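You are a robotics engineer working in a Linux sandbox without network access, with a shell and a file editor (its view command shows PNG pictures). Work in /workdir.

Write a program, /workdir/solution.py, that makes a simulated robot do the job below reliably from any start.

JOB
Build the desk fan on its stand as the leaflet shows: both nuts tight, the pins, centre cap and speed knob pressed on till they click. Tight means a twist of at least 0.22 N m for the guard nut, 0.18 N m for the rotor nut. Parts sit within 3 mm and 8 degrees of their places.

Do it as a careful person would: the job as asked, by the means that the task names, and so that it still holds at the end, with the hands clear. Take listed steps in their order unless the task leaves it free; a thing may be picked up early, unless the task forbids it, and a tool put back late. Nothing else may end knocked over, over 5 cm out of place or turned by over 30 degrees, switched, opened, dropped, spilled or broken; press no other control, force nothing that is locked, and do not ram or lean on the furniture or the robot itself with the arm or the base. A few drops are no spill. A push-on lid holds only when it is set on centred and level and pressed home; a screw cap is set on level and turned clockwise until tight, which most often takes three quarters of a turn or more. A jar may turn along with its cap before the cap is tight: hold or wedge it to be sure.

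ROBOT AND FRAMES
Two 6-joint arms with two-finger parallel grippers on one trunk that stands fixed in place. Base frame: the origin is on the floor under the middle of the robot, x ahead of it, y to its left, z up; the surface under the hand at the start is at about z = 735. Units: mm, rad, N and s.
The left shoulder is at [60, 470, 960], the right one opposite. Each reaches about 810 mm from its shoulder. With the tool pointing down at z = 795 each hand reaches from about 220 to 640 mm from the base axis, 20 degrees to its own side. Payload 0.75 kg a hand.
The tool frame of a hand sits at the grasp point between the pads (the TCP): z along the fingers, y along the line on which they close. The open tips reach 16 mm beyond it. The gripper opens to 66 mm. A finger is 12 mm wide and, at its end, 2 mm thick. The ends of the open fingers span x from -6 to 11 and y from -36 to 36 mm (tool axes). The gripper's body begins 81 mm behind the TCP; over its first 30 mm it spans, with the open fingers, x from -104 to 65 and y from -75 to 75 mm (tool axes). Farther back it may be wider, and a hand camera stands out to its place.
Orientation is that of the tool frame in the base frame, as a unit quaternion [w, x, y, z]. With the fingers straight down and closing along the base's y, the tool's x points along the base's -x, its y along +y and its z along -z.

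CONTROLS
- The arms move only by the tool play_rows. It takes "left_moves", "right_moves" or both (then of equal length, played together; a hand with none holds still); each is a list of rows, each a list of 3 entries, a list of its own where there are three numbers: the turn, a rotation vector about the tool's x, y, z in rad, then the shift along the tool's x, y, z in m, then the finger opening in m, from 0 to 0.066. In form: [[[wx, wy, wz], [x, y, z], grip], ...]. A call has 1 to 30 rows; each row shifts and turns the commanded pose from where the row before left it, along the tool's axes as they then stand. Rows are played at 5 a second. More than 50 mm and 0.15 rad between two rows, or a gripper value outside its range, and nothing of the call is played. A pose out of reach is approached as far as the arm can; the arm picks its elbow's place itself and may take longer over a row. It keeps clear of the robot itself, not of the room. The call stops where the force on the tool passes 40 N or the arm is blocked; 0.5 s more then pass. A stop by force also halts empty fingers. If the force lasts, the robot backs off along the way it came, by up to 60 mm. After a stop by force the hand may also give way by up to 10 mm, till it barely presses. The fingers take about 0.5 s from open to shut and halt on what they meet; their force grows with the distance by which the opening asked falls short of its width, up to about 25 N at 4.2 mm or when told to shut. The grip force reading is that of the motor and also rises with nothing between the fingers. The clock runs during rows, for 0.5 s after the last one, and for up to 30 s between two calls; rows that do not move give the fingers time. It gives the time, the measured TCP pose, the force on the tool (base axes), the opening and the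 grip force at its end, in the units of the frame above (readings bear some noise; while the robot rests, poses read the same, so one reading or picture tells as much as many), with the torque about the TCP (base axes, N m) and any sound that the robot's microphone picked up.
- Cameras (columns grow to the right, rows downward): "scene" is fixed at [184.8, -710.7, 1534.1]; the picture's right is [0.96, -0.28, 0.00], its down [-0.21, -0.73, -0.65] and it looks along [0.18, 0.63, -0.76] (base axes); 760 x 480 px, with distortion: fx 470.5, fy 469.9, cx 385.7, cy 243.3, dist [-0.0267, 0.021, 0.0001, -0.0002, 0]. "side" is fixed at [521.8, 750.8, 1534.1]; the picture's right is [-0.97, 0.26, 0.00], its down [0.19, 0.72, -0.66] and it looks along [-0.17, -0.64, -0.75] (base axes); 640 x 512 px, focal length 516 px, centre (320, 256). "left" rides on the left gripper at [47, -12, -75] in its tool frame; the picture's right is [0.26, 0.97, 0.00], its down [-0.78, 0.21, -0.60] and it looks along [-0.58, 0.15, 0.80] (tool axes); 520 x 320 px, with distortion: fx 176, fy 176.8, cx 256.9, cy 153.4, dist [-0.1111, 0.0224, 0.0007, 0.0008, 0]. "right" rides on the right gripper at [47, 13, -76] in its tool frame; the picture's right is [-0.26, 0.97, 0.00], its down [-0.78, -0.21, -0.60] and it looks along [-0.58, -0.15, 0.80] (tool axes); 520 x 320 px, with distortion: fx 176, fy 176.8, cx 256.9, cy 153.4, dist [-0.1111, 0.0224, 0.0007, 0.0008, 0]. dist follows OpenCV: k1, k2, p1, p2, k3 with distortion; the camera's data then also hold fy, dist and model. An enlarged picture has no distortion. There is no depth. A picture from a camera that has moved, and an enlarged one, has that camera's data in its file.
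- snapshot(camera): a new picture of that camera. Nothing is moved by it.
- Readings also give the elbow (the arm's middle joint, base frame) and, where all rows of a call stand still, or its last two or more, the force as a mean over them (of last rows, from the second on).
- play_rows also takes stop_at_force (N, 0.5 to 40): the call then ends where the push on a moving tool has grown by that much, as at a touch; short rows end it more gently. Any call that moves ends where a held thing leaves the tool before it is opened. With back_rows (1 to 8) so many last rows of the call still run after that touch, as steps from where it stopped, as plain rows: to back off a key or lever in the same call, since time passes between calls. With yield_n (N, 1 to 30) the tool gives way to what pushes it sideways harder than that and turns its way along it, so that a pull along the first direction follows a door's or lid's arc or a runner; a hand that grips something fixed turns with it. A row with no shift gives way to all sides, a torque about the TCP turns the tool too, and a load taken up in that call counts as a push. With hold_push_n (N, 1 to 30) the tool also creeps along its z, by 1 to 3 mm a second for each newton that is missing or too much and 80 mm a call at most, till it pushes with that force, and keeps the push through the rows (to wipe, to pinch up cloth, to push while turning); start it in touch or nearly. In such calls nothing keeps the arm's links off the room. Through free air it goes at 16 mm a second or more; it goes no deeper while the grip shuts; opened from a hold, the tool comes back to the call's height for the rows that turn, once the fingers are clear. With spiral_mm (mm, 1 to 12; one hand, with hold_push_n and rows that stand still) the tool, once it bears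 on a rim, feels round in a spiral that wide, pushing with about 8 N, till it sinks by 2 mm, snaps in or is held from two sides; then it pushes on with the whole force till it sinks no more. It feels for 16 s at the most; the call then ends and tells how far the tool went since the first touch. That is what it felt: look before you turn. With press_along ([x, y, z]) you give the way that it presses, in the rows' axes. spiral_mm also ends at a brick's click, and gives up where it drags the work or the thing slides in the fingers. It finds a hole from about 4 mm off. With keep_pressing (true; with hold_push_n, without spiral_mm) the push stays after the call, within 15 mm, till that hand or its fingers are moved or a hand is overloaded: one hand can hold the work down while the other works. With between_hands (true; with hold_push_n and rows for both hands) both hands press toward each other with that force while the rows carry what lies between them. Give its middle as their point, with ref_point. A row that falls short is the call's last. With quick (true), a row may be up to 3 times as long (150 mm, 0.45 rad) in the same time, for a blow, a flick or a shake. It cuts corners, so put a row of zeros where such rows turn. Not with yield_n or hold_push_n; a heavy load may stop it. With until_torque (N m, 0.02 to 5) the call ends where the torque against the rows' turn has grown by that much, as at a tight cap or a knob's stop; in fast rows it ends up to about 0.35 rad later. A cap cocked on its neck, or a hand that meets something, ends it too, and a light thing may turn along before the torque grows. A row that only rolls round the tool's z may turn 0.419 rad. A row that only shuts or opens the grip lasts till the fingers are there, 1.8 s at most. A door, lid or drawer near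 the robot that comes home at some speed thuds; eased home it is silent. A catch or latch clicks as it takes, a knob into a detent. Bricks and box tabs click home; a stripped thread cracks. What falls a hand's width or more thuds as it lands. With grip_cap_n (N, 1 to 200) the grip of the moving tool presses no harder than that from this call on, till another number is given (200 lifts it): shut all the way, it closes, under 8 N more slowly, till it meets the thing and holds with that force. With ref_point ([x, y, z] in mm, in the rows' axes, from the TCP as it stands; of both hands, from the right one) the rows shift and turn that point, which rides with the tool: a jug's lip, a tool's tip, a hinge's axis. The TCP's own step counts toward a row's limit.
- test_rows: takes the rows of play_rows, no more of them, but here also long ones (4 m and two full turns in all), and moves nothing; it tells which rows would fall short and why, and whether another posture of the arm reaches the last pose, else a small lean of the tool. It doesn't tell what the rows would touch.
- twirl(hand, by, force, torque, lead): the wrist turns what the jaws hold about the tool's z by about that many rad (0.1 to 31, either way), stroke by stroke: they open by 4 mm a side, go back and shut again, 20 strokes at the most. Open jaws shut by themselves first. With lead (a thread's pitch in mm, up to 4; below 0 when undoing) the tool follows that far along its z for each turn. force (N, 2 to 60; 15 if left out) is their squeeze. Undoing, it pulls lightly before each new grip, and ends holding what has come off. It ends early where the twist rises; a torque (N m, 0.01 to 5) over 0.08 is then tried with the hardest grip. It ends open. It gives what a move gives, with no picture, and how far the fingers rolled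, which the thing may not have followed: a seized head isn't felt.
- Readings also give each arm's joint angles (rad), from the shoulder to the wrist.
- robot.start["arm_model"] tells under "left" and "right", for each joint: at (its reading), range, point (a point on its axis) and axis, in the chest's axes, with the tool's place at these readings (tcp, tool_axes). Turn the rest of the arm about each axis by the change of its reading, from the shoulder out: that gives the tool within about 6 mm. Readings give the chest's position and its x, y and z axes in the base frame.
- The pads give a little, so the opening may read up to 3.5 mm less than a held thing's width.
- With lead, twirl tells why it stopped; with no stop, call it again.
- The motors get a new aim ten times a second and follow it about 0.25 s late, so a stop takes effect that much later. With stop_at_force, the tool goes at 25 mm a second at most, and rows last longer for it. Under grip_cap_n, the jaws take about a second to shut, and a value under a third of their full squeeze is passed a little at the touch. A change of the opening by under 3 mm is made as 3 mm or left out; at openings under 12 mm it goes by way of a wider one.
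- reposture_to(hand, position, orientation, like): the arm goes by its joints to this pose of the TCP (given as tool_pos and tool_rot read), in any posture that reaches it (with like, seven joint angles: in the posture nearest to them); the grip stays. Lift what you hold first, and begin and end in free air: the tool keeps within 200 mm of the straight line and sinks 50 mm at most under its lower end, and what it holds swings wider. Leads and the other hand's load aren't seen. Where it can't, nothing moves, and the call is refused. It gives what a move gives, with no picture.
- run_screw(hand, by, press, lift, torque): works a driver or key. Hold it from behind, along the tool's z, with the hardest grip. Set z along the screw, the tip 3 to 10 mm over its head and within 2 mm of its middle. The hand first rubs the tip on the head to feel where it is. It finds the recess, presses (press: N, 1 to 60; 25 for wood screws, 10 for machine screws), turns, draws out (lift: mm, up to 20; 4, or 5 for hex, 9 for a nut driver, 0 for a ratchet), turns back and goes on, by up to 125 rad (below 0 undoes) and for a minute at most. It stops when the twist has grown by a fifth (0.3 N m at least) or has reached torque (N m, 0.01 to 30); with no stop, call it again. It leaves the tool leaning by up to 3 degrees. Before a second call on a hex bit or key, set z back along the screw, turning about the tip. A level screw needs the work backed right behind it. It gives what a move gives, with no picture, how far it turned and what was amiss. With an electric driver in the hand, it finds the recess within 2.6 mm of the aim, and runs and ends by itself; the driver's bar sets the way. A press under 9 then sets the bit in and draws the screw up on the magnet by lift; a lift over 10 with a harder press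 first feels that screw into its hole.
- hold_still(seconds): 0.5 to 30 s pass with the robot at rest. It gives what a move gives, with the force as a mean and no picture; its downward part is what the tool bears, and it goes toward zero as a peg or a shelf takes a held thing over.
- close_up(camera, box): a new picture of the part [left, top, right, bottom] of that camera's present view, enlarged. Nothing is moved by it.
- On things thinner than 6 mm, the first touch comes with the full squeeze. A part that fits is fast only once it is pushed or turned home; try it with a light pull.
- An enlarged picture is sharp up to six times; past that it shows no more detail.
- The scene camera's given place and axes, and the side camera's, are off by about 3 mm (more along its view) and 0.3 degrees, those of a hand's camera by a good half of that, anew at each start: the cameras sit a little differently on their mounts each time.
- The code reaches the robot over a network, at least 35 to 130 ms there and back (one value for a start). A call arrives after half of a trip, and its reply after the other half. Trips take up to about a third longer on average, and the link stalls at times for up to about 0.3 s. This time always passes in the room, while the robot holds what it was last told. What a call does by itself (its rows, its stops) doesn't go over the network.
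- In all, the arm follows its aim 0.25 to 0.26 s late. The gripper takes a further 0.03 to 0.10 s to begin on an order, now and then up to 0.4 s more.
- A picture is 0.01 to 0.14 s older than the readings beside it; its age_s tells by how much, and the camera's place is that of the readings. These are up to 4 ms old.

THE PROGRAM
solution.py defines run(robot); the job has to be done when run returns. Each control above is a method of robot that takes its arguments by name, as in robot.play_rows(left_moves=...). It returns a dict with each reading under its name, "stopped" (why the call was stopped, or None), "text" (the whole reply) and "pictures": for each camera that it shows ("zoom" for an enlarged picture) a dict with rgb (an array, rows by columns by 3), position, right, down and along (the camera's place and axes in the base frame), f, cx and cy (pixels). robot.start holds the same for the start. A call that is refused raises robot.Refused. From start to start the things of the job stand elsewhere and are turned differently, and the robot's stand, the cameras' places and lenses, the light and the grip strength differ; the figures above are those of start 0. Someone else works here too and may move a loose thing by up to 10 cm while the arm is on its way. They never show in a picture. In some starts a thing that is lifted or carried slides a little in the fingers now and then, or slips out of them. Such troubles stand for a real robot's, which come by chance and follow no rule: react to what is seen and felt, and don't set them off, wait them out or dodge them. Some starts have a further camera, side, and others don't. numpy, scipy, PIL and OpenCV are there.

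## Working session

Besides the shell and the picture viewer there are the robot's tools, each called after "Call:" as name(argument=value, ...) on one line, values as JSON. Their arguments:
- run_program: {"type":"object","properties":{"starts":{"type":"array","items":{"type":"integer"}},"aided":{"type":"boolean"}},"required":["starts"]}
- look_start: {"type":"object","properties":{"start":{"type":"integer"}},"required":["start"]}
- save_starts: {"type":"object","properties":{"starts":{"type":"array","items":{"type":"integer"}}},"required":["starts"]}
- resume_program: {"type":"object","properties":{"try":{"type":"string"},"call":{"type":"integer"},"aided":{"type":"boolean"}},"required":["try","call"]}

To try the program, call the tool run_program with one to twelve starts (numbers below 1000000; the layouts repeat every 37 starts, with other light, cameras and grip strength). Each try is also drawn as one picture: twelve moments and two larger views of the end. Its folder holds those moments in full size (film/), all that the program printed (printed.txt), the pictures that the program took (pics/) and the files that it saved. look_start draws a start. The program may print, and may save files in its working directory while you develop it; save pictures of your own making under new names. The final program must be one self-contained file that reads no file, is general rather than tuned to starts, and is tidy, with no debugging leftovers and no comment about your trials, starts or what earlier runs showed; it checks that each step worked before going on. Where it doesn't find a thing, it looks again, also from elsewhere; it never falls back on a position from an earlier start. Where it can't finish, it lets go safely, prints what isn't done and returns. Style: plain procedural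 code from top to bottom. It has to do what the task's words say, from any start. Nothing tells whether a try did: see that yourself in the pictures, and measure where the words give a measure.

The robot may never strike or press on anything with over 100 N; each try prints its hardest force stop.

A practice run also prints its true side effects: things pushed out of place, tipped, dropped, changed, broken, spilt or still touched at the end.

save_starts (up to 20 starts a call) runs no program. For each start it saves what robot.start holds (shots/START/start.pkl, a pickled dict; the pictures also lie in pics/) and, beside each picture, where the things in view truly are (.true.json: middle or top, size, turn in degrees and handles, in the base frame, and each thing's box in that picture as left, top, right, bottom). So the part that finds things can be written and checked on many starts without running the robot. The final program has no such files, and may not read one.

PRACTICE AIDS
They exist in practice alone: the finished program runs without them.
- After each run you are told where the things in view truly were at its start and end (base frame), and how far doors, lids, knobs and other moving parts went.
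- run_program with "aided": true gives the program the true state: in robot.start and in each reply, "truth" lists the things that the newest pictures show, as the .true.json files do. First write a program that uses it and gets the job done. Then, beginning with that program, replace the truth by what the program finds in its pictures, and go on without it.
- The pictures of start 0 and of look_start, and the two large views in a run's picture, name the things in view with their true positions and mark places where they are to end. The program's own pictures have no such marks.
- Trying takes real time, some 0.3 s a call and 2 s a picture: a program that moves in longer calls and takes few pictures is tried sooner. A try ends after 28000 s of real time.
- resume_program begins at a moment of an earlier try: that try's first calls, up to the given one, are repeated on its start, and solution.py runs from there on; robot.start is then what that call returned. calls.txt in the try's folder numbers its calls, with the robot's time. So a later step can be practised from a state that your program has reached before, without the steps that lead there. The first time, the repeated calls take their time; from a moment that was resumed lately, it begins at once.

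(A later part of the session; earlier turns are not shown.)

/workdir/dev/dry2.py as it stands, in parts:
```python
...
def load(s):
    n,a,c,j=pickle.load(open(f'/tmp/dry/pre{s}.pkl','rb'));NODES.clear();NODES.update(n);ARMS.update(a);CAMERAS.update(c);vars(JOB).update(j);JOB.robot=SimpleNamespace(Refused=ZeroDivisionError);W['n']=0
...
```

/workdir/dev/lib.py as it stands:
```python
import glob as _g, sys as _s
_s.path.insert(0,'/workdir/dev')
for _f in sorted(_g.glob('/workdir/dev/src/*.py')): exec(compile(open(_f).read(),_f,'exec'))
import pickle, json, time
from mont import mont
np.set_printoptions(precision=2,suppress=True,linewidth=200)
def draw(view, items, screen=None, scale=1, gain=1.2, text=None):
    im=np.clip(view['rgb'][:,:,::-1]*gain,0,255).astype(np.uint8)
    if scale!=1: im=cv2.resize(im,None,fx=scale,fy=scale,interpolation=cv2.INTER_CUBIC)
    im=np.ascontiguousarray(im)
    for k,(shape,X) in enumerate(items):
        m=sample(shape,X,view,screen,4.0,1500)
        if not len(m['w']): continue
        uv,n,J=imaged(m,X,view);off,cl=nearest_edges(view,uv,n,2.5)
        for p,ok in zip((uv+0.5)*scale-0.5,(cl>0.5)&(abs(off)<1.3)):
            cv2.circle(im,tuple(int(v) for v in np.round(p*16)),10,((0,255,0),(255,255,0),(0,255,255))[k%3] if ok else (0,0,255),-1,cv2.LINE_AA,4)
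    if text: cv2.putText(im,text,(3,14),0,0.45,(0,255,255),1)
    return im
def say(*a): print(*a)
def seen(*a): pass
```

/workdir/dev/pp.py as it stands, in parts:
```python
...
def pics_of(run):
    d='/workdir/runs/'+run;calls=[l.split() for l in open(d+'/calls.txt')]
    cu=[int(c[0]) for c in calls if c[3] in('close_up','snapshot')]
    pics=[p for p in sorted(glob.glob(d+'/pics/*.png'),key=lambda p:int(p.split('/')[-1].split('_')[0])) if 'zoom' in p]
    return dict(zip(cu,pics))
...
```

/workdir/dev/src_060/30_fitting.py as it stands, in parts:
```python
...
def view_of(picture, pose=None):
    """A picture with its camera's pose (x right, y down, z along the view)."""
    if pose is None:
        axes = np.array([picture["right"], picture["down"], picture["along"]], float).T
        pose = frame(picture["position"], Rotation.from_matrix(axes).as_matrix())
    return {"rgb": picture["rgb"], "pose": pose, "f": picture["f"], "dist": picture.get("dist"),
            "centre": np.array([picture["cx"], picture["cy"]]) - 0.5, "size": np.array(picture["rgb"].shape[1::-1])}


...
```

Call:
run_program(starts=[503,518,541,579,602,633,668,701,745,783,840,905])

```text
start 503: the program ran to its end; ended at 1689 s after 1852 calls; force stops 0; side effects: none; picture: runs/060_start503/film.png
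truly, at the start (base frame, mm): fan stand middle [564.0, -87.0, 818.0], turned -91.0 degrees; rear guard middle [598.0, 264.0, 757.0], turned -11.0 degrees; brass spacer middle [386.0, -91.0, 740.0], turned 17.0 degrees; rotor hub middle [434.0, 188.0, 744.0], turned 104.0 degrees; fan blade middle [482.0, 59.0, 748.0], turned 101.0 degrees; fan blade middle [570.0, 92.0, 748.0], turned 41.0 degrees; fan blade middle [305.0, -235.0, 748.0], turned -115.0 degrees; fan blade middle [360.0, -338.0, 748.0], turned -93.0 degrees; hub cover middle [289.0, 177.0, 742.0], turned 132.0 degrees; front guard middle [534.0, -284.0, 768.0], turned -103.0 degrees; guard nut middle [331.0, -44.0, 741.0], turned 176.0 degrees; rotor nut middle [304.0, 404.0, 745.0], turned 72.0 degrees; guard pin middle [507.0, -459.0, 742.0], turned -161.0 degrees; guard pin middle [556.0, -433.0, 742.0], turned -150.0 degrees; guard pin middle [315.0, -156.0, 742.0], turned -146.0 degrees; guard pin middle [384.0, -473.0, 742.0], turned -74.0 degrees
truly, at the end (base frame, mm): fan stand middle [348.0, -35.0, 818.0], turned 101.0 degrees; rear guard middle [315.0, -42.0, 852.0], turned 11.0 degrees; brass spacer middle [314.0, -41.0, 851.0], turned 53.0 degrees; rotor hub middle [314.0, -41.0, 865.0], turned 97.0 degrees; fan blade middle [360.0, -40.0, 873.0], turned 6.0 degrees; fan blade middle [313.0, 5.0, 873.0], turned 97.0 degrees; fan blade middle [268.0, -42.0, 873.0], turned -174.0 degrees; fan blade middle [315.0, -87.0, 873.0], turned -83.0 degrees; hub cover middle [313.0, -41.0, 881.0], turned 180.0 degrees; front guard middle [315.0, -42.0, 904.0], turned -79.0 degrees; guard nut middle [314.0, -41.0, 839.0], turned 170.0 degrees; rotor nut middle [314.0, -41.0, 899.0], turned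 112.0 degrees; guard pin middle [232.0, 14.0, 880.0], turned -169.0 degrees; guard pin middle [259.0, -124.0, 881.0], turned -93.0 degrees; guard pin middle [371.0, 41.0, 880.0], turned 79.0 degrees; guard pin middle [398.0, -97.0, 880.0], turned -63.0 degrees
The fan is built.

start 518: the program ran to its end; ended at 1433 s after 1621 calls; force stops 0; side effects: none; picture: runs/060_start518/film.png
truly, at the start (base frame, mm): fan stand middle [450.0, 25.0, 818.0], turned -94.0 degrees; rear guard middle [512.0, 266.0, 757.0], turned -5.0 degrees; brass spacer middle [333.0, 172.0, 740.0], turned -119.0 degrees; rotor hub middle [255.0, 195.0, 744.0], turned -121.0 degrees; fan blade middle [299.0, -197.0, 748.0], turned 170.0 degrees; fan blade middle [242.0, -32.0, 748.0], turned 174.0 degrees; fan blade middle [267.0, -298.0, 748.0], turned 94.0 degrees; fan blade middle [345.0, -300.0, 748.0], turned -135.0 degrees; hub cover middle [338.0, 239.0, 742.0], turned 80.0 degrees; front guard middle [502.0, -240.0, 768.0], turned 81.0 degrees; guard nut middle [270.0, 80.0, 741.0], turned -67.0 degrees; rotor nut middle [401.0, 478.0, 745.0], turned -86.0 degrees; guard pin middle [356.0, -120.0, 742.0], turned -12.0 degrees; guard pin middle [294.0, -439.0, 742.0], turned -80.0 degrees; guard pin middle [223.0, -367.0, 742.0], turned -114.0 degrees; guard pin middle [453.0, -434.0, 742.0], turned -142.0 degrees
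truly, at the end (base frame, mm): fan stand middle [308.0, 31.0, 818.0], turned -173.0 degrees; rear guard middle [312.0, -4.0, 852.0], turned -83.0 degrees; brass spacer middle [312.0, -4.0, 851.0], turned 84.0 degrees; rotor hub middle [312.0, -4.0, 865.0], turned -88.0 degrees; fan blade middle [310.0, -50.0, 873.0], turned -86.0 degrees; fan blade middle [313.0, 42.0, 873.0], turned 94.0 degrees; fan blade middle [266.0, -2.0, 873.0], turned -176.0 degrees; fan blade middle [358.0, -6.0, 873.0], turned 4.0 degrees; hub cover middle [312.0, -4.0, 881.0], turned 53.0 degrees; front guard middle [313.0, -4.0, 904.0], turned 97.0 degrees; guard nut middle [312.0, -4.0, 839.0], turned -95.0 degrees; rotor nut middle [312.0, -4.0, 899.0], turned -174.0 degrees; guard pin middle [233.0, 58.0, 881.0], turned -143.0 degrees; guard pin middle [374.0, 75.0, 880.0], turned -12.0 degrees; guard pin middle [390.0, -66.0, 880.0], turned -60.0 degrees; guard pin middle [250.0, -82.0, 880.0], turned -161.0 degrees
The fan is built.

start 541: the program ran to its end; ended at 1434 s after 1685 calls; force stops 0; side effects: none; picture: runs/060_start541/film.png
truly, at the start (base frame, mm): fan stand middle [577.0, -66.0, 818.0], turned 88.0 degrees; rear guard middle [521.0, 217.0, 757.0], turned 88.0 degrees; brass spacer middle [466.0, 59.0, 740.0], turned 44.0 degrees; rotor hub middle [302.0, 426.0, 744.0], turned -154.0 degrees; fan blade middle [417.0, -61.0, 748.0], turned -35.0 degrees; fan blade middle [291.0, -21.0, 748.0], turned 102.0 degrees; fan blade middle [342.0, -309.0, 748.0], turned 2.0 degrees; fan blade middle [350.0, -182.0, 748.0], turned -10.0 degrees; hub cover middle [289.0, 271.0, 742.0], turned -69.0 degrees; front guard middle [535.0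, -274.0, 768.0], turned -68.0 degrees; guard nut middle [386.0, 50.0, 741.0], turned -113.0 degrees; rotor nut middle [365.0, 150.0, 745.0], turned -113.0 degrees; guard pin middle [358.0, -382.0, 742.0], turned 142.0 degrees; guard pin middle [279.0, -310.0, 742.0], turned -77.0 degrees; guard pin middle [276.0, -473.0, 742.0], turned -48.0 degrees; guard pin middle [360.0, -130.0, 742.0], turned -169.0 degrees
truly, at the end (base frame, mm): fan stand middle [345.0, -55.0, 818.0], turned 88.0 degrees; rear guard middle [310.0, -54.0, 852.0], turned 89.0 degrees; brass spacer middle [310.0, -54.0, 851.0], turned 60.0 degrees; rotor hub middle [310.0, -54.0, 865.0], turned -6.0 degrees; fan blade middle [265.0, -44.0, 873.0], turned 173.0 degrees; fan blade middle [355.0, -62.0, 873.0], turned -4.0 degrees; fan blade middle [318.0, -9.0, 873.0], turned 86.0 degrees; fan blade middle [300.0, -99.0, 873.0], turned -96.0 degrees; hub cover middle [309.0, -54.0, 881.0], turned 13.0 degrees; front guard middle [310.0, -54.0, 904.0], turned -1.0 degrees; guard nut middle [310.0, -54.0, 839.0], turned -13.0 degrees; rotor nut middle [310.0, -54.0, 899.0], turned 161.0 degrees; guard pin middle [240.0, 18.0, 880.0], turned -179.0 degrees; guard pin middle [380.0, -125.0, 881.0], turned -31.0 degrees; guard pin middle [238.0, -123.0, 881.0], turned -169.0 degrees; guard pin middle [382.0, 16.0, 880.0], turned 66.0 degrees
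The fan is built.

start 579: the program ran to its end; ended at 1455 s after 1690 calls; force stops 0; side effects: none; picture: runs/060_start579/film.png
truly, at the start (base frame, mm): fan stand middle [544.0, 22.0, 818.0], turned -107.0 degrees; rear guard middle [564.0, 256.0, 757.0], turned 169.0 degrees; brass spacer middle [384.0, -55.0, 740.0], turned 178.0 degrees; rotor hub middle [576.0, 489.0, 744.0], turned 92.0 degrees; fan blade middle [335.0, 96.0, 748.0], turned 172.0 degrees; fan blade middle [354.0, 17.0, 748.0], turned 62.0 degrees; fan blade middle [310.0, -202.0, 748.0], turned -105.0 degrees; fan blade middle [402.0, -167.0, 748.0], turned -78.0 degrees; hub cover middle [311.0, 306.0, 742.0], turned 72.0 degrees; front guard middle [603.0, -220.0, 768.0], turned 4.0 degrees; guard nut middle [380.0, 189.0, 741.0], turned -117.0 degrees; rotor nut middle [382.0, 339.0, 745.0], turned 81.0 degrees; guard pin middle [515.0, -358.0, 742.0], turned -16.0 degrees; guard pin middle [283.0, -48.0, 742.0], turned -32.0 degrees; guard pin middle [336.0, -279.0, 742.0], turned -124.0 degrees; guard pin middle [342.0, -127.0, 742.0], turned -118.0 degrees
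truly, at the end (base frame, mm): fan stand middle [382.0, 90.0, 818.0], turned -23.0 degrees; rear guard middle [397.0, 123.0, 852.0], turned 158.0 degrees; brass spacer middle [396.0, 123.0, 851.0], turned 160.0 degrees; rotor hub middle [396.0, 123.0, 865.0], turned 63.0 degrees; fan blade middle [420.0, 162.0, 873.0], turned 64.0 degrees; fan blade middle [358.0, 148.0, 873.0], turned 151.0 degrees; fan blade middle [435.0, 99.0, 873.0], turned -25.0 degrees; fan blade middle [372.0, 83.0, 873.0], turned -115.0 degrees; hub cover middle [397.0, 123.0, 881.0], turned 143.0 degrees; front guard middle [396.0, 123.0, 904.0], turned -22.0 degrees; guard nut middle [396.0, 123.0, 839.0], turned -115.0 degrees; rotor nut middle [396.0, 123.0, 899.0], turned 40.0 degrees; guard pin middle [304.0, 84.0, 881.0], turned -140.0 degrees; guard pin middle [358.0, 215.0, 880.0], turned 88.0 degrees; guard pin middle [489.0, 161.0, 880.0], turned 38.0 degrees; guard pin middle [435.0, 30.0, 880.0], turned -81.0 degrees
The fan is built.

start 602: the program ran to its end; ended at 1636 s after 1840 calls; force stops 0; side effects: none; picture: runs/060_start602/film.png
truly, at the start (base frame, mm): fan stand middle [495.0, -69.0, 818.0], turned 2.0 degrees; rear guard middle [541.0, 201.0, 757.0], turned -74.0 degrees; brass spacer middle [326.0, 283.0, 740.0], turned 39.0 degrees; rotor hub middle [345.0, -93.0, 744.0], turned -108.0 degrees; fan blade middle [325.0, -180.0, 748.0], turned -91.0 degrees; fan blade middle [383.0, -201.0, 748.0], turned -90.0 degrees; fan blade middle [288.0, -323.0, 748.0], turned -96.0 degrees; fan blade middle [396.0, -319.0, 748.0], turned -86.0 degrees; hub cover middle [318.0, 104.0, 742.0], turned -84.0 degrees; front guard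 middle [596.0, -398.0, 768.0], turned 100.0 degrees; guard nut middle [327.0, 7.0, 741.0], turned -45.0 degrees; rotor nut middle [390.0, 200.0, 745.0], turned 72.0 degrees; guard pin middle [323.0, -381.0, 742.0], turned 0.0 degrees; guard pin middle [466.0, -314.0, 742.0], turned -78.0 degrees; guard pin middle [415.0, -386.0, 742.0], turned -109.0 degrees; guard pin middle [256.0, -150.0, 742.0], turned -161.0 degrees
truly, at the end (base frame, mm): fan stand middle [365.0, -4.0, 818.0], turned 95.0 degrees; rear guard middle [331.0, -7.0, 852.0], turned -85.0 degrees; brass spacer middle [331.0, -6.0, 851.0], turned 98.0 degrees; rotor hub middle [330.0, -6.0, 865.0], turned -89.0 degrees; fan blade middle [376.0, -12.0, 873.0], turned -1.0 degrees; fan blade middle [326.0, -52.0, 873.0], turned -89.0 degrees; fan blade middle [285.0, -3.0, 873.0], turned -178.0 degrees; fan blade middle [334.0, 39.0, 873.0], turned 91.0 degrees; hub cover middle [330.0, -7.0, 881.0], turned -78.0 degrees; front guard middle [332.0, -7.0, 904.0], turned -175.0 degrees; guard nut middle [330.0, -6.0, 839.0], turned -60.0 degrees; rotor nut middle [330.0, -6.0, 899.0], turned 33.0 degrees; guard pin middle [254.0, 57.0, 881.0], turned 177.0 degrees; guard pin middle [267.0, -84.0, 880.0], turned -158.0 degrees; guard pin middle [408.0, -70.0, 880.0], turned -51.0 degrees; guard pin middle [395.0, 70.0, 880.0], turned -5.0 degrees
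The fan is built.

start 633: the program ran to its end; ended at 1441 s after 1747 calls; force stops 0; side effects: none; picture: runs/060_start633/film.png
truly, at the start (base frame, mm): fan stand middle [500.0, 28.0, 818.0], turned 95.0 degrees; rear guard middle [672.0, 306.0, 757.0], turned -103.0 degrees; brass spacer middle [314.0, -29.0, 740.0], turned -163.0 degrees; rotor hub middle [300.0, 203.0, 744.0], turned -81.0 degrees; fan blade middle [291.0, -184.0, 748.0], turned 80.0 degrees; fan blade middle [386.0, -192.0, 748.0], turned -117.0 degrees; fan blade middle [301.0, -273.0, 748.0], turned 104.0 degrees; fan blade middle [327.0, 49.0, 748.0], turned -128.0 degrees; hub cover middle [394.0, 168.0, 742.0], turned -167.0 degrees; front guard middle [542.0, -205.0, 768.0], turned -179.0 degrees; guard nut middle [320.0, 130.0, 741.0], turned -90.0 degrees; rotor nut middle [275.0, 423.0, 745.0], turned 71.0 degrees; guard pin middle [469.0, -335.0, 742.0], turned -42.0 degrees; guard pin middle [327.0, -343.0, 742.0], turned -26.0 degrees; guard pin middle [402.0, -260.0, 742.0], turned 114.0 degrees; guard pin middle [346.0, -98.0, 742.0], turned 10.0 degrees
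truly, at the end (base frame, mm): fan stand middle [426.0, 111.0, 818.0], turned 77.0 degrees; rear guard middle [392.0, 118.0, 852.0], turned 168.0 degrees; brass spacer middle [392.0, 118.0, 851.0], turned -108.0 degrees; rotor hub middle [392.0, 118.0, 865.0], turned -17.0 degrees; fan blade middle [350.0, 137.0, 873.0], turned 161.0 degrees; fan blade middle [435.0, 102.0, 873.0], turned -15.0 degrees; fan blade middle [375.0, 76.0, 873.0], turned -105.0 degrees; fan blade middle [410.0, 161.0, 873.0], turned 72.0 degrees; hub cover middle [393.0, 118.0, 881.0], turned 148.0 degrees; front guard middle [392.0, 117.0, 904.0], turned 168.0 degrees; guard nut middle [392.0, 118.0, 839.0], turned -111.0 degrees; rotor nut middle [392.0, 118.0, 899.0], turned 18.0 degrees; guard pin middle [476.0, 172.0, 880.0], turned 74.0 degrees; guard pin middle [338.0, 202.0, 881.0], turned 89.0 degrees; guard pin middle [308.0, 64.0, 880.0], turned -143.0 degrees; guard pin middle [446.0, 34.0, 880.0], turned -67.0 degrees
The fan is built.

start 668: the program ran to its end; ended at 1616 s after 1761 calls; force stops 0; side effects: none; picture: runs/060_start668/film.png
truly, at the start (base frame, mm): fan stand middle [624.0, 99.0, 818.0], turned -88.0 degrees; rear guard middle [638.0, 331.0, 757.0], turned -91.0 degrees; brass spacer middle [378.0, 455.0, 740.0], turned 153.0 degrees; rotor hub middle [400.0, 558.0, 744.0], turned -123.0 degrees; fan blade middle [483.0, -56.0, 748.0], turned -69.0 degrees; fan blade middle [414.0, 106.0, 748.0], turned -34.0 degrees; fan blade middle [393.0, -152.0, 748.0], turned 148.0 degrees; fan blade middle [484.0, -177.0, 748.0], turned -105.0 degrees; hub cover middle [434.0, 215.0, 742.0], turned 47.0 degrees; front guard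 middle [683.0, -150.0, 768.0], turned -10.0 degrees; guard nut middle [465.0, 341.0, 741.0], turned -19.0 degrees; rotor nut middle [476.0, 441.0, 745.0], turned -23.0 degrees; guard pin middle [558.0, -351.0, 742.0], turned 150.0 degrees; guard pin middle [391.0, -2.0, 742.0], turned 45.0 degrees; guard pin middle [550.0, -10.0, 742.0], turned 61.0 degrees; guard pin middle [608.0, -288.0, 742.0], turned 164.0 degrees
truly, at the end (base frame, mm): fan stand middle [413.0, 184.0, 818.0], turned 158.0 degrees; rear guard middle [401.0, 151.0, 852.0], turned -111.0 degrees; brass spacer middle [400.0, 151.0, 851.0], turned 131.0 degrees; rotor hub middle [400.0, 151.0, 865.0], turned 154.0 degrees; fan blade middle [361.0, 175.0, 873.0], turned 154.0 degrees; fan blade middle [425.0, 190.0, 873.0], turned 64.0 degrees; fan blade middle [375.0, 113.0, 873.0], turned -117.0 degrees; fan blade middle [439.0, 127.0, 873.0], turned -26.0 degrees; hub cover middle [400.0, 152.0, 881.0], turned 39.0 degrees; front guard middle [401.0, 151.0, 904.0], turned -21.0 degrees; guard nut middle [400.0, 151.0, 839.0], turned -40.0 degrees; rotor nut middle [400.0, 151.0, 899.0], turned -59.0 degrees; guard pin middle [492.0, 191.0, 880.0], turned -55.0 degrees; guard pin middle [441.0, 60.0, 881.0], turned -88.0 degrees; guard pin middle [360.0, 243.0, 880.0], turned 125.0 degrees; guard pin middle [309.0, 111.0, 880.0], turned -157.0 degrees
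The fan is built.

start 701: the program ran to its end; ended at 1517 s after 1777 calls; force stops 0; side effects: none; picture: runs/060_start701/film.png
truly, at the start (base frame, mm): fan stand middle [479.0, 20.0, 818.0], turned -99.0 degrees; rear guard middle [587.0, 224.0, 757.0], turned -99.0 degrees; brass spacer middle [454.0, 255.0, 740.0], turned -39.0 degrees; rotor hub middle [291.0, 126.0, 744.0], turned -85.0 degrees; fan blade middle [307.0, -128.0, 748.0], turned 147.0 degrees; fan blade middle [392.0, -134.0, 748.0], turned -87.0 degrees; fan blade middle [311.0, -9.0, 748.0], turned 47.0 degrees; fan blade middle [384.0, -276.0, 748.0], turned -85.0 degrees; hub cover middle [354.0, 474.0, 742.0], turned 102.0 degrees; front guard middle [559.0, -218.0, 768.0], turned 134.0 degrees; guard nut middle [383.0, 193.0, 741.0], turned -165.0 degrees; rotor nut middle [491.0, 419.0, 745.0], turned 6.0 degrees; guard pin middle [426.0, -444.0, 742.0], turned -132.0 degrees; guard pin middle [315.0, -270.0, 742.0], turned -127.0 degrees; guard pin middle [309.0, -321.0, 742.0], turned -89.0 degrees; guard pin middle [491.0, -383.0, 742.0], turned -31.0 degrees
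truly, at the end (base frame, mm): fan stand middle [398.0, -142.0, 818.0], turned 2.0 degrees; rear guard middle [397.0, -107.0, 852.0], turned -87.0 degrees; brass spacer middle [396.0, -107.0, 851.0], turned -6.0 degrees; rotor hub middle [397.0, -107.0, 865.0], turned -92.0 degrees; fan blade middle [392.0, -153.0, 873.0], turned -90.0 degrees; fan blade middle [351.0, -101.0, 873.0], turned 179.0 degrees; fan blade middle [403.0, -62.0, 873.0], turned 88.0 degrees; fan blade middle [442.0, -112.0, 873.0], turned 0.0 degrees; hub cover middle [397.0, -107.0, 881.0], turned 105.0 degrees; front guard middle [397.0, -108.0, 904.0], turned -177.0 degrees; guard nut middle [397.0, -107.0, 839.0], turned -142.0 degrees; rotor nut middle [397.0, -107.0, 899.0], turned -9.0 degrees; guard pin middle [323.0, -40.0, 881.0], turned 167.0 degrees; guard pin middle [330.0, -181.0, 881.0], turned -87.0 degrees; guard pin middle [464.0, -33.0, 880.0], turned 64.0 degrees; guard pin middle [471.0, -174.0, 880.0], turned -74.0 degrees
The fan is built.

start 745: the program ran to its end; ended at 1340 s after 1568 calls; force stops 0; side effects: none; picture: runs/060_start745/film.png
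truly, at the start (base frame, mm): fan stand middle [463.0, 79.0, 818.0], turned -89.0 degrees; rear guard middle [539.0, 296.0, 757.0], turned -178.0 degrees; brass spacer middle [512.0, 511.0, 740.0], turned 9.0 degrees; rotor hub middle [310.0, 401.0, 744.0], turned 155.0 degrees; fan blade middle [325.0, -45.0, 748.0], turned 80.0 degrees; fan blade middle [604.0, -52.0, 748.0], turned -14.0 degrees; fan blade middle [292.0, -176.0, 748.0], turned -85.0 degrees; fan blade middle [514.0, -346.0, 748.0], turned -74.0 degrees; hub cover middle [270.0, 230.0, 742.0], turned 150.0 degrees; front guard middle [535.0, -190.0, 768.0], turned -90.0 degrees; guard nut middle [305.0, 102.0, 741.0], turned -175.0 degrees; rotor nut middle [385.0, 225.0, 745.0], turned 25.0 degrees; guard pin middle [383.0, -144.0, 742.0], turned 20.0 degrees; guard pin middle [347.0, -259.0, 742.0], turned -177.0 degrees; guard pin middle [290.0, -248.0, 742.0], turned -139.0 degrees; guard pin middle [414.0, -42.0, 742.0], turned -26.0 degrees
truly, at the end (base frame, mm): fan stand middle [350.0, 19.0, 818.0], turned 80.0 degrees; rear guard middle [316.0, 25.0, 852.0], turned 169.0 degrees; brass spacer middle [316.0, 25.0, 851.0], turned -74.0 degrees; rotor hub middle [316.0, 25.0, 865.0], turned -14.0 degrees; fan blade middle [331.0, 68.0, 873.0], turned 76.0 degrees; fan blade middle [359.0, 10.0, 873.0], turned -13.0 degrees; fan blade middle [273.0, 41.0, 873.0], turned 165.0 degrees; fan blade middle [301.0, -19.0, 873.0], turned -102.0 degrees; hub cover middle [316.0, 26.0, 881.0], turned 114.0 degrees; front guard middle [316.0, 25.0, 904.0], turned -11.0 degrees; guard nut middle [316.0, 25.0, 839.0], turned 178.0 degrees; rotor nut middle [316.0, 25.0, 899.0], turned -5.0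 degrees; guard pin middle [259.0, 107.0, 880.0], turned 138.0 degrees; guard pin middle [398.0, 81.0, 881.0], turned 57.0 degrees; guard pin middle [233.0, -32.0, 881.0], turned 156.0 degrees; guard pin middle [372.0, -58.0, 880.0], turned -66.0 degrees
The fan is built.

start 783: the program ran to its end; ended at 1385 s after 1686 calls; force stops 0; side effects: none; picture: runs/060_start783/film.png
truly, at the start (base frame, mm): fan stand middle [509.0, 18.0, 818.0], turned -176.0 degrees; rear guard middle [539.0, 385.0, 757.0], turned -54.0 degrees; brass spacer middle [291.0, 405.0, 740.0], turned 42.0 degrees; rotor hub middle [355.0, 95.0, 744.0], turned -124.0 degrees; fan blade middle [366.0, -1.0, 748.0], turned -42.0 degrees; fan blade middle [291.0, 5.0, 748.0], turned -89.0 degrees; fan blade middle [374.0, -103.0, 748.0], turned 67.0 degrees; fan blade middle [388.0, -231.0, 748.0], turned -91.0 degrees; hub cover middle [356.0, 261.0, 742.0], turned -48.0 degrees; front guard middle [538.0, -195.0, 768.0], turned -87.0 degrees; guard nut middle [264.0, 164.0, 741.0], turned 76.0 degrees; rotor nut middle [292.0, 493.0, 745.0], turned -65.0 degrees; guard pin middle [485.0, -333.0, 742.0], turned -141.0 degrees; guard pin middle [277.0, -265.0, 742.0], turned 145.0 degrees; guard pin middle [391.0, -396.0, 742.0], turned 47.0 degrees; guard pin middle [601.0, -326.0, 742.0], turned -176.0 degrees
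truly, at the end (base frame, mm): fan stand middle [388.0, 180.0, 818.0], turned 162.0 degrees; rear guard middle [377.0, 146.0, 852.0], turned -108.0 degrees; brass spacer middle [377.0, 147.0, 851.0], turned 123.0 degrees; rotor hub middle [377.0, 146.0, 865.0], turned -112.0 degrees; fan blade middle [398.0, 187.0, 873.0], turned 68.0 degrees; fan blade middle [336.0, 169.0, 873.0], turned 157.0 degrees; fan blade middle [417.0, 125.0, 873.0], turned -22.0 degrees; fan blade middle [354.0, 106.0, 873.0], turned -113.0 degrees; hub cover middle [377.0, 147.0, 881.0], turned -73.0 degrees; front guard middle [377.0, 146.0, 904.0], turned -108.0 degrees; guard nut middle [377.0, 146.0, 839.0], turned 77.0 degrees; rotor nut middle [377.0, 146.0, 899.0], turned -127.0 degrees; guard pin middle [423.0, 57.0, 880.0], turned -78.0 degrees; guard pin middle [466.0, 191.0, 880.0], turned 63.0 degrees; guard pin middle [331.0, 235.0, 881.0], turned 97.0 degrees; guard pin middle [288.0, 100.0, 880.0], turned -125.0 degrees
The fan is built.

start 840: the program ran to its end; ended at 1337 s after 1625 calls; force stops 0; side effects: none; picture: runs/060_start840/film.png
truly, at the start (base frame, mm): fan stand middle [589.0, 91.0, 818.0], turned -83.0 degrees; rear guard middle [626.0, 334.0, 757.0], turned 136.0 degrees; brass spacer middle [346.0, 164.0, 740.0], turned 147.0 degrees; rotor hub middle [397.0, 71.0, 744.0], turned -140.0 degrees; fan blade middle [333.0, -47.0, 748.0], turned -90.0 degrees; fan blade middle [444.0, -54.0, 748.0], turned -70.0 degrees; fan blade middle [324.0, -170.0, 748.0], turned 163.0 degrees; fan blade middle [431.0, -176.0, 748.0], turned -95.0 degrees; hub cover middle [394.0, 444.0, 742.0], turned -171.0 degrees; front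 guard middle [591.0, -130.0, 768.0], turned -96.0 degrees; guard nut middle [417.0, 213.0, 741.0], turned 160.0 degrees; rotor nut middle [336.0, 229.0, 745.0], turned 173.0 degrees; guard pin middle [593.0, -316.0, 742.0], turned 72.0 degrees; guard pin middle [419.0, -348.0, 742.0], turned -62.0 degrees; guard pin middle [641.0, -281.0, 742.0], turned 156.0 degrees; guard pin middle [556.0, -280.0, 742.0], turned 66.0 degrees
truly, at the end (base frame, mm): fan stand middle [389.0, 155.0, 818.0], turned 153.0 degrees; rear guard middle [375.0, 124.0, 852.0], turned 63.0 degrees; brass spacer middle [373.0, 124.0, 851.0], turned 154.0 degrees; rotor hub middle [374.0, 123.0, 865.0], turned -121.0 degrees; fan blade middle [411.0, 96.0, 873.0], turned -30.0 degrees; fan blade middle [347.0, 86.0, 873.0], turned -119.0 degrees; fan blade middle [402.0, 160.0, 873.0], turned 57.0 degrees; fan blade middle [336.0, 150.0, 873.0], turned 151.0 degrees; hub cover middle [373.0, 123.0, 881.0], turned 139.0 degrees; front guard middle [375.0, 124.0, 904.0], turned -117.0 degrees; guard nut middle [374.0, 123.0, 839.0], turned 139.0 degrees; rotor nut middle [374.0, 123.0, 899.0], turned 167.0 degrees; guard pin middle [343.0, 219.0, 880.0], turned 174.0 degrees; guard pin middle [280.0, 92.0, 880.0], turned -133.0 degrees; guard pin middle [406.0, 29.0, 880.0], turned -68.0 degrees; guard pin middle [469.0, 155.0, 881.0], turned 53.0 degrees
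The fan is built.

start 905: the program ran to its end; ended at 1419 s after 1635 calls; force stops 0; side effects: none; picture: runs/060_start905/film.png
truly, at the start (base frame, mm): fan stand middle [443.0, 54.0, 818.0], turned 12.0 degrees; rear guard middle [550.0, 307.0, 757.0], turned -160.0 degrees; brass spacer middle [578.0, 1.0, 740.0], turned -30.0 degrees; rotor hub middle [290.0, 406.0, 744.0], turned -130.0 degrees; fan blade middle [299.0, 125.0, 748.0], turned 15.0 degrees; fan blade middle [271.0, -80.0, 748.0], turned 171.0 degrees; fan blade middle [280.0, 12.0, 748.0], turned 154.0 degrees; fan blade middle [278.0, -256.0, 748.0], turned 142.0 degrees; hub cover middle [384.0, 364.0, 742.0], turned -76.0 degrees; front guard middle [529.0, -203.0, 768.0], turned -149.0 degrees; guard nut middle [381.0, 230.0, 741.0], turned -102.0 degrees; rotor nut middle [432.0, 545.0, 745.0], turned 143.0 degrees; guard pin middle [532.0, -358.0, 742.0], turned -42.0 degrees; guard pin middle [293.0, -169.0, 742.0], turned -131.0 degrees; guard pin middle [226.0, -331.0, 742.0], turned 124.0 degrees; guard pin middle [230.0, -393.0, 742.0], turned 116.0 degrees
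truly, at the end (base frame, mm): fan stand middle [333.0, 21.0, 818.0], turned 95.0 degrees; rear guard middle [298.0, 18.0, 852.0], turned -175.0 degrees; brass spacer middle [298.0, 18.0, 851.0], turned -142.0 degrees; rotor hub middle [298.0, 18.0, 865.0], turned 91.0 degrees; fan blade middle [294.0, -28.0, 873.0], turned -89.0 degrees; fan blade middle [344.0, 14.0, 873.0], turned 1.0 degrees; fan blade middle [303.0, 63.0, 873.0], turned 91.0 degrees; fan blade middle [253.0, 22.0, 873.0], turned -179.0 degrees; hub cover middle [298.0, 19.0, 881.0], turned -125.0 degrees; front guard middle [298.0, 19.0, 904.0], turned 5.0 degrees; guard nut middle [298.0, 18.0, 839.0], turned -136.0 degrees; rotor nut middle [298.0, 18.0, 899.0], turned 58.0 degrees; guard pin middle [374.0, -46.0, 880.0], turned -39.0 degrees; guard pin middle [221.0, 83.0, 880.0], turned 147.0 degrees; guard pin middle [233.0, -58.0, 880.0], turned -174.0 degrees; guard pin middle [362.0, 95.0, 880.0], turned -16.0 degrees
The fan is built.
```

```bash
cd /workdir; ls runs/060_start503 runs/060_start503/film; ls runs/060_start503/pics | tail -8; ls runs/060_start503/pics | wc -l; tail -5 runs/060_start503/calls.txt; cat dev/P dev/pp.py; cut -d' ' -f4- runs/060_*/calls.txt | sort | uniq -c
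```

```text
runs/060_start503:
calls.txt
film
film.png
pics
printed.txt
solution.py

runs/060_start503/film:
00_0s.png
01_50s.png
02_93s.png
03_160s.png
04_266s.png
05_413s.png
06_575s.png
07_793s.png
08_978s.png
09_1213s.png
10_1418s.png
11_1689s.png
992_zoom.json
992_zoom.png
993_zoom.json
993_zoom.png
994_zoom.json
994_zoom.png
999_zoom.json
999_zoom.png
2166
1848 1682.0 s play_rows
1849 1683.4 s play_rows
1850 1684.4 s play_rows
1851 1685.8 s play_rows
1852 1688.9 s play_rows
#!/usr/bin/env python
# P rundir cols width call call ... : montage of the program's pictures taken at these calls (ranges a-b allowed)
import sys,glob,cv2,numpy as np
sys.path.insert(0,'/workdir/dev');from mont import mont
d='/workdir/runs/'+sys.argv[1];calls=[l.split() for l in open(d+'/calls.txt')]
cu=[c for c in calls if c[3] in('close_up','snapshot')]
pics=[p for p in sorted(glob.glob(d+'/pics/*.png'),key=lambda p:int(p.split('/')[-1].split('_')[0])) if 'zoom' in p]
want=set()
for a in sys.argv[4:]:
    x=a.split('-');want|=set(range(int(x[0]),int(x[-1])+1))
ims=[]
for c,p in zip(cu,pics):
    if int(c[0]) in want:
        im=cv2.imread(p).astype(np.float32);im=np.ascontiguousarray(np.clip(im*np.clip(110/im.mean(),1,2.5),0,255).astype(np.uint8))
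        im=cv2.resize(im,(520,int(520*im.shape[0]/im.shape[1])))[:330];cv2.putText(im,'c%s %ss'%(c[0],c[1]),(3,20),0,0.7,(0,255,255),2);ims.append(im)
print(len(cu),len(pics),len(ims))
mont(ims,'/workdir/view/a.png',int(sys.argv[2]),int(sys.argv[3]))
# offline access to a tidy run's pictures
exec(open('/workdir/dev/lib.py').read())
import glob,json
def pics_of(run):
    d='/workdir/runs/'+run;calls=[l.split() for l in open(d+'/calls.txt')]
    cu=[int(c[0]) for c in calls if c[3] in('close_up','snapshot')]
    pics=[p for p in sorted(glob.glob(d+'/pics/*.png'),key=lambda p:int(p.split('/')[-1].split('_')[0])) if 'zoom' in p]
    return dict(zip(cu,pics))
def load_view(p):
    j=json.load(open(p[:-4]+'.json'));j['rgb']=cv2.imread(p)[:,:,::-1].copy();return view_of(j)
  12210 close_up
   8277 play_rows
```

View /workdir/runs/060_start503/film.png

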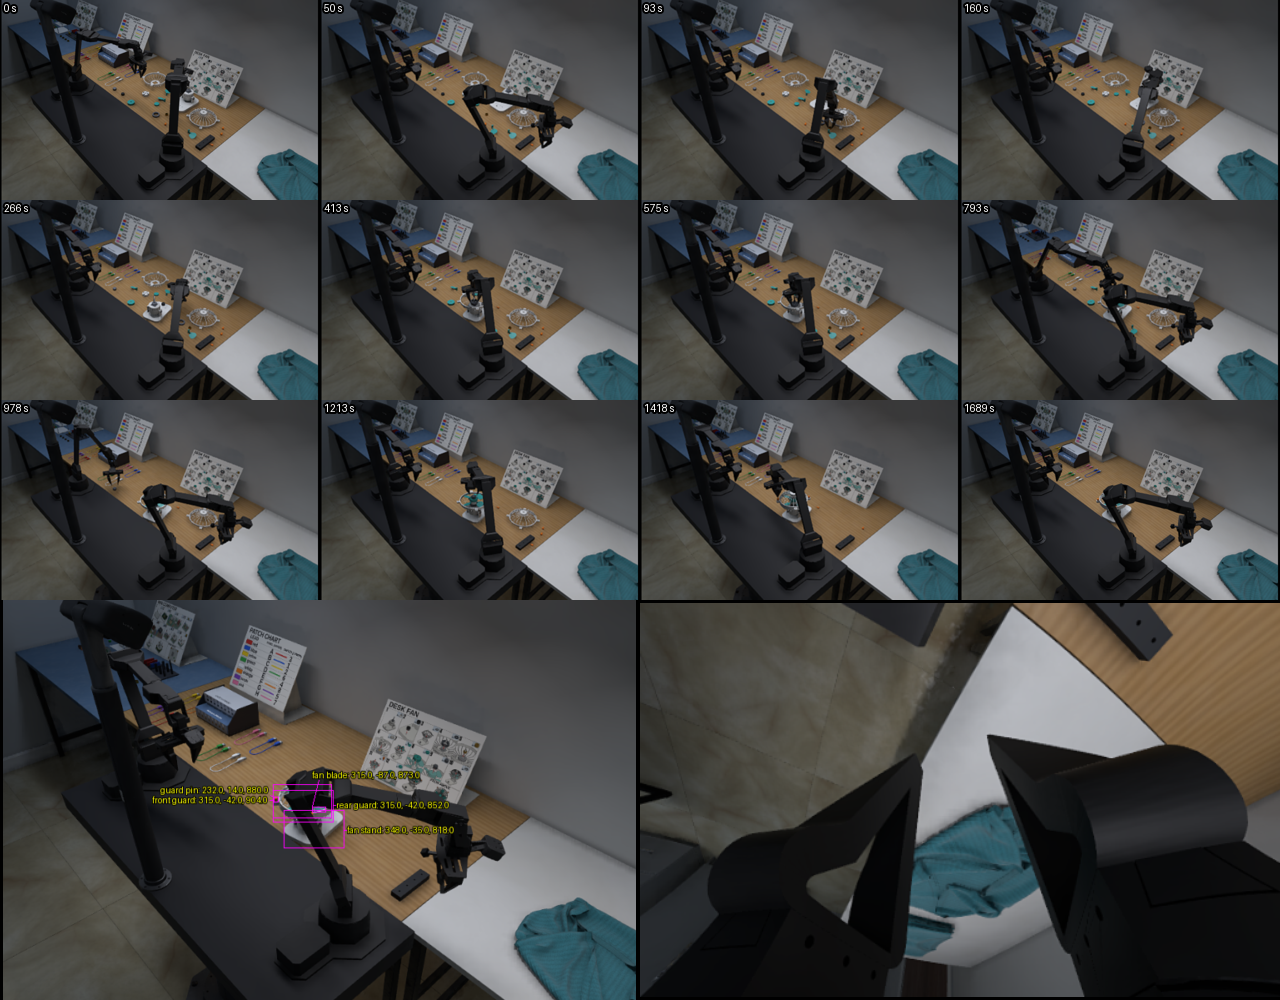

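```bash
cd /workdir && export OMP_NUM_THREADS=1 && cat > /tmp/e.py <<'EOF'
exec(open('/workdir/dev/pp.py').read())
S=[503,518,541,579,602,633,668,701,745,783,840,905];A=[];B=[]
def tile(p,t,w=440,h=330):
    im=cv2.imread(p).astype(np.float32);im=np.clip(im*np.clip(120/im.mean(),1,3),0,255).astype(np.uint8)
    s=min(w/im.shape[1],h/im.shape[0]);im=cv2.resize(im,None,fx=s,fy=s,interpolation=cv2.INTER_AREA)
    o=np.zeros((h,w,3),np.uint8);o[:im.shape[0],:im.shape[1]]=im[:h,:w];cv2.putText(o,t,(3,20),0,0.7,(0,255,255),2);return o
for s in S:
    P=pics_of('060_start%d'%s);cs=sorted(P);k=len(cs)-1
    while cs[k-1]==cs[k]-1: k-=1
    last=cs[k:];pos=[tuple(np.round(json.load(open(P[c][:-4]+'.json'))['position'])) for c in last]
    fixed=[c for c,p in zip(last,pos) if p[2]>1250];hand=[c for c,p in zip(last,pos) if p[2]<=1250]
    two=len({p for p in pos if p[2]>1250})
    A.append(tile(P[fixed[two-1]],str(s)));B.append(tile(P[hand[-1]],str(s),440,275))
    # bursts of many fixed-camera pictures in a row = stock taken after a trouble
    runs=[];n=0
    for a,b in zip(cs,cs[1:]+[0]):
        n+=1
        if b!=a+1:
            if n>10: runs.append((a-n+1,n))
            n=0
    print(s,two,runs)
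cv2.imwrite('view/a.png',np.vstack([np.hstack(A[k:k+4]) for k in (0,4,8)]))
cv2.imwrite('view/b.png',np.vstack([np.hstack(B[k:k+4]) for k in (0,4,8)]))
EOF
python /tmp/e.py
```

```text
503 2 [(5, 17), (48, 40), (302, 25), (378, 13), (737, 13), (751, 13), (784, 12), (825, 13), (839, 13), (868, 12), (912, 13), (926, 13), (956, 12), (978, 13), (992, 13), (1023, 12), (1414, 12)]
518 2 [(5, 16), (47, 20), (225, 13), (570, 13), (584, 13), (616, 12), (639, 13), (653, 13), (685, 12), (722, 13), (736, 13), (769, 12), (792, 13), (806, 13), (839, 12), (1167, 12)]
541 2 [(5, 16), (47, 20), (112, 19), (279, 13), (661, 13), (675, 13), (704, 12), (725, 13), (739, 13), (776, 12), (799, 13), (813, 13), (841, 12), (862, 13), (876, 13), (906, 12), (1223, 19), (1301, 12)]
579 2 [(5, 16), (47, 30), (255, 13), (621, 13), (635, 13), (666, 12), (687, 13), (701, 13), (735, 12), (758, 13), (772, 13), (822, 12), (845, 13), (859, 13), (888, 12), (1216, 12)]
602 2 [(5, 16), (46, 20), (272, 40), (445, 13), (801, 13), (815, 13), (845, 12), (867, 13), (881, 13), (911, 12), (934, 13), (948, 13), (983, 12), (1005, 13), (1019, 13), (1053, 12), (1402, 12)]
633 2 [(5, 16), (46, 20), (236, 13), (619, 25), (657, 13), (671, 13), (701, 12), (744, 13), (758, 13), (788, 12), (812, 13), (826, 13), (857, 12), (880, 13), (894, 13), (924, 12), (1284, 12)]
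668 2 [(5, 16), (47, 20), (209, 13), (529, 26), (629, 13), (643, 13), (677, 12), (699, 13), (713, 13), (741, 12), (785, 13), (799, 13), (827, 12), (866, 13), (880, 13), (910, 12), (1279, 12)]
701 2 [(5, 27), (58, 40), (203, 43), (361, 13), (750, 13), (764, 13), (793, 12), (817, 13), (831, 13), (859, 12), (884, 13), (898, 13), (929, 12), (950, 13), (964, 13), (999, 12), (1355, 12), (1615, 12), (1652, 14)]
745 2 [(5, 16), (47, 20), (225, 13), (570, 13), (584, 13), (612, 12), (634, 13), (648, 13), (676, 12), (716, 13), (730, 13), (759, 12), (781, 13), (795, 13), (824, 12), (1144, 12)]
783 2 [(5, 16), (45, 40), (296, 13), (662, 13), (676, 13), (710, 12), (732, 13), (746, 13), (775, 12), (796, 13), (810, 13), (844, 12), (866, 13), (880, 13), (913, 12), (1232, 12)]
840 2 [(5, 16), (47, 20), (250, 13), (599, 13), (613, 13), (646, 12), (667, 13), (681, 13), (721, 12), (760, 13), (774, 13), (806, 12), (851, 13), (865, 13), (896, 12), (1215, 12)]
905 2 [(5, 16), (47, 40), (251, 13), (602, 13), (616, 13), (644, 12), (665, 13), (679, 13), (711, 12), (736, 13), (750, 13), (778, 12), (803, 13), (817, 13), (850, 12), (1185, 12)]
```

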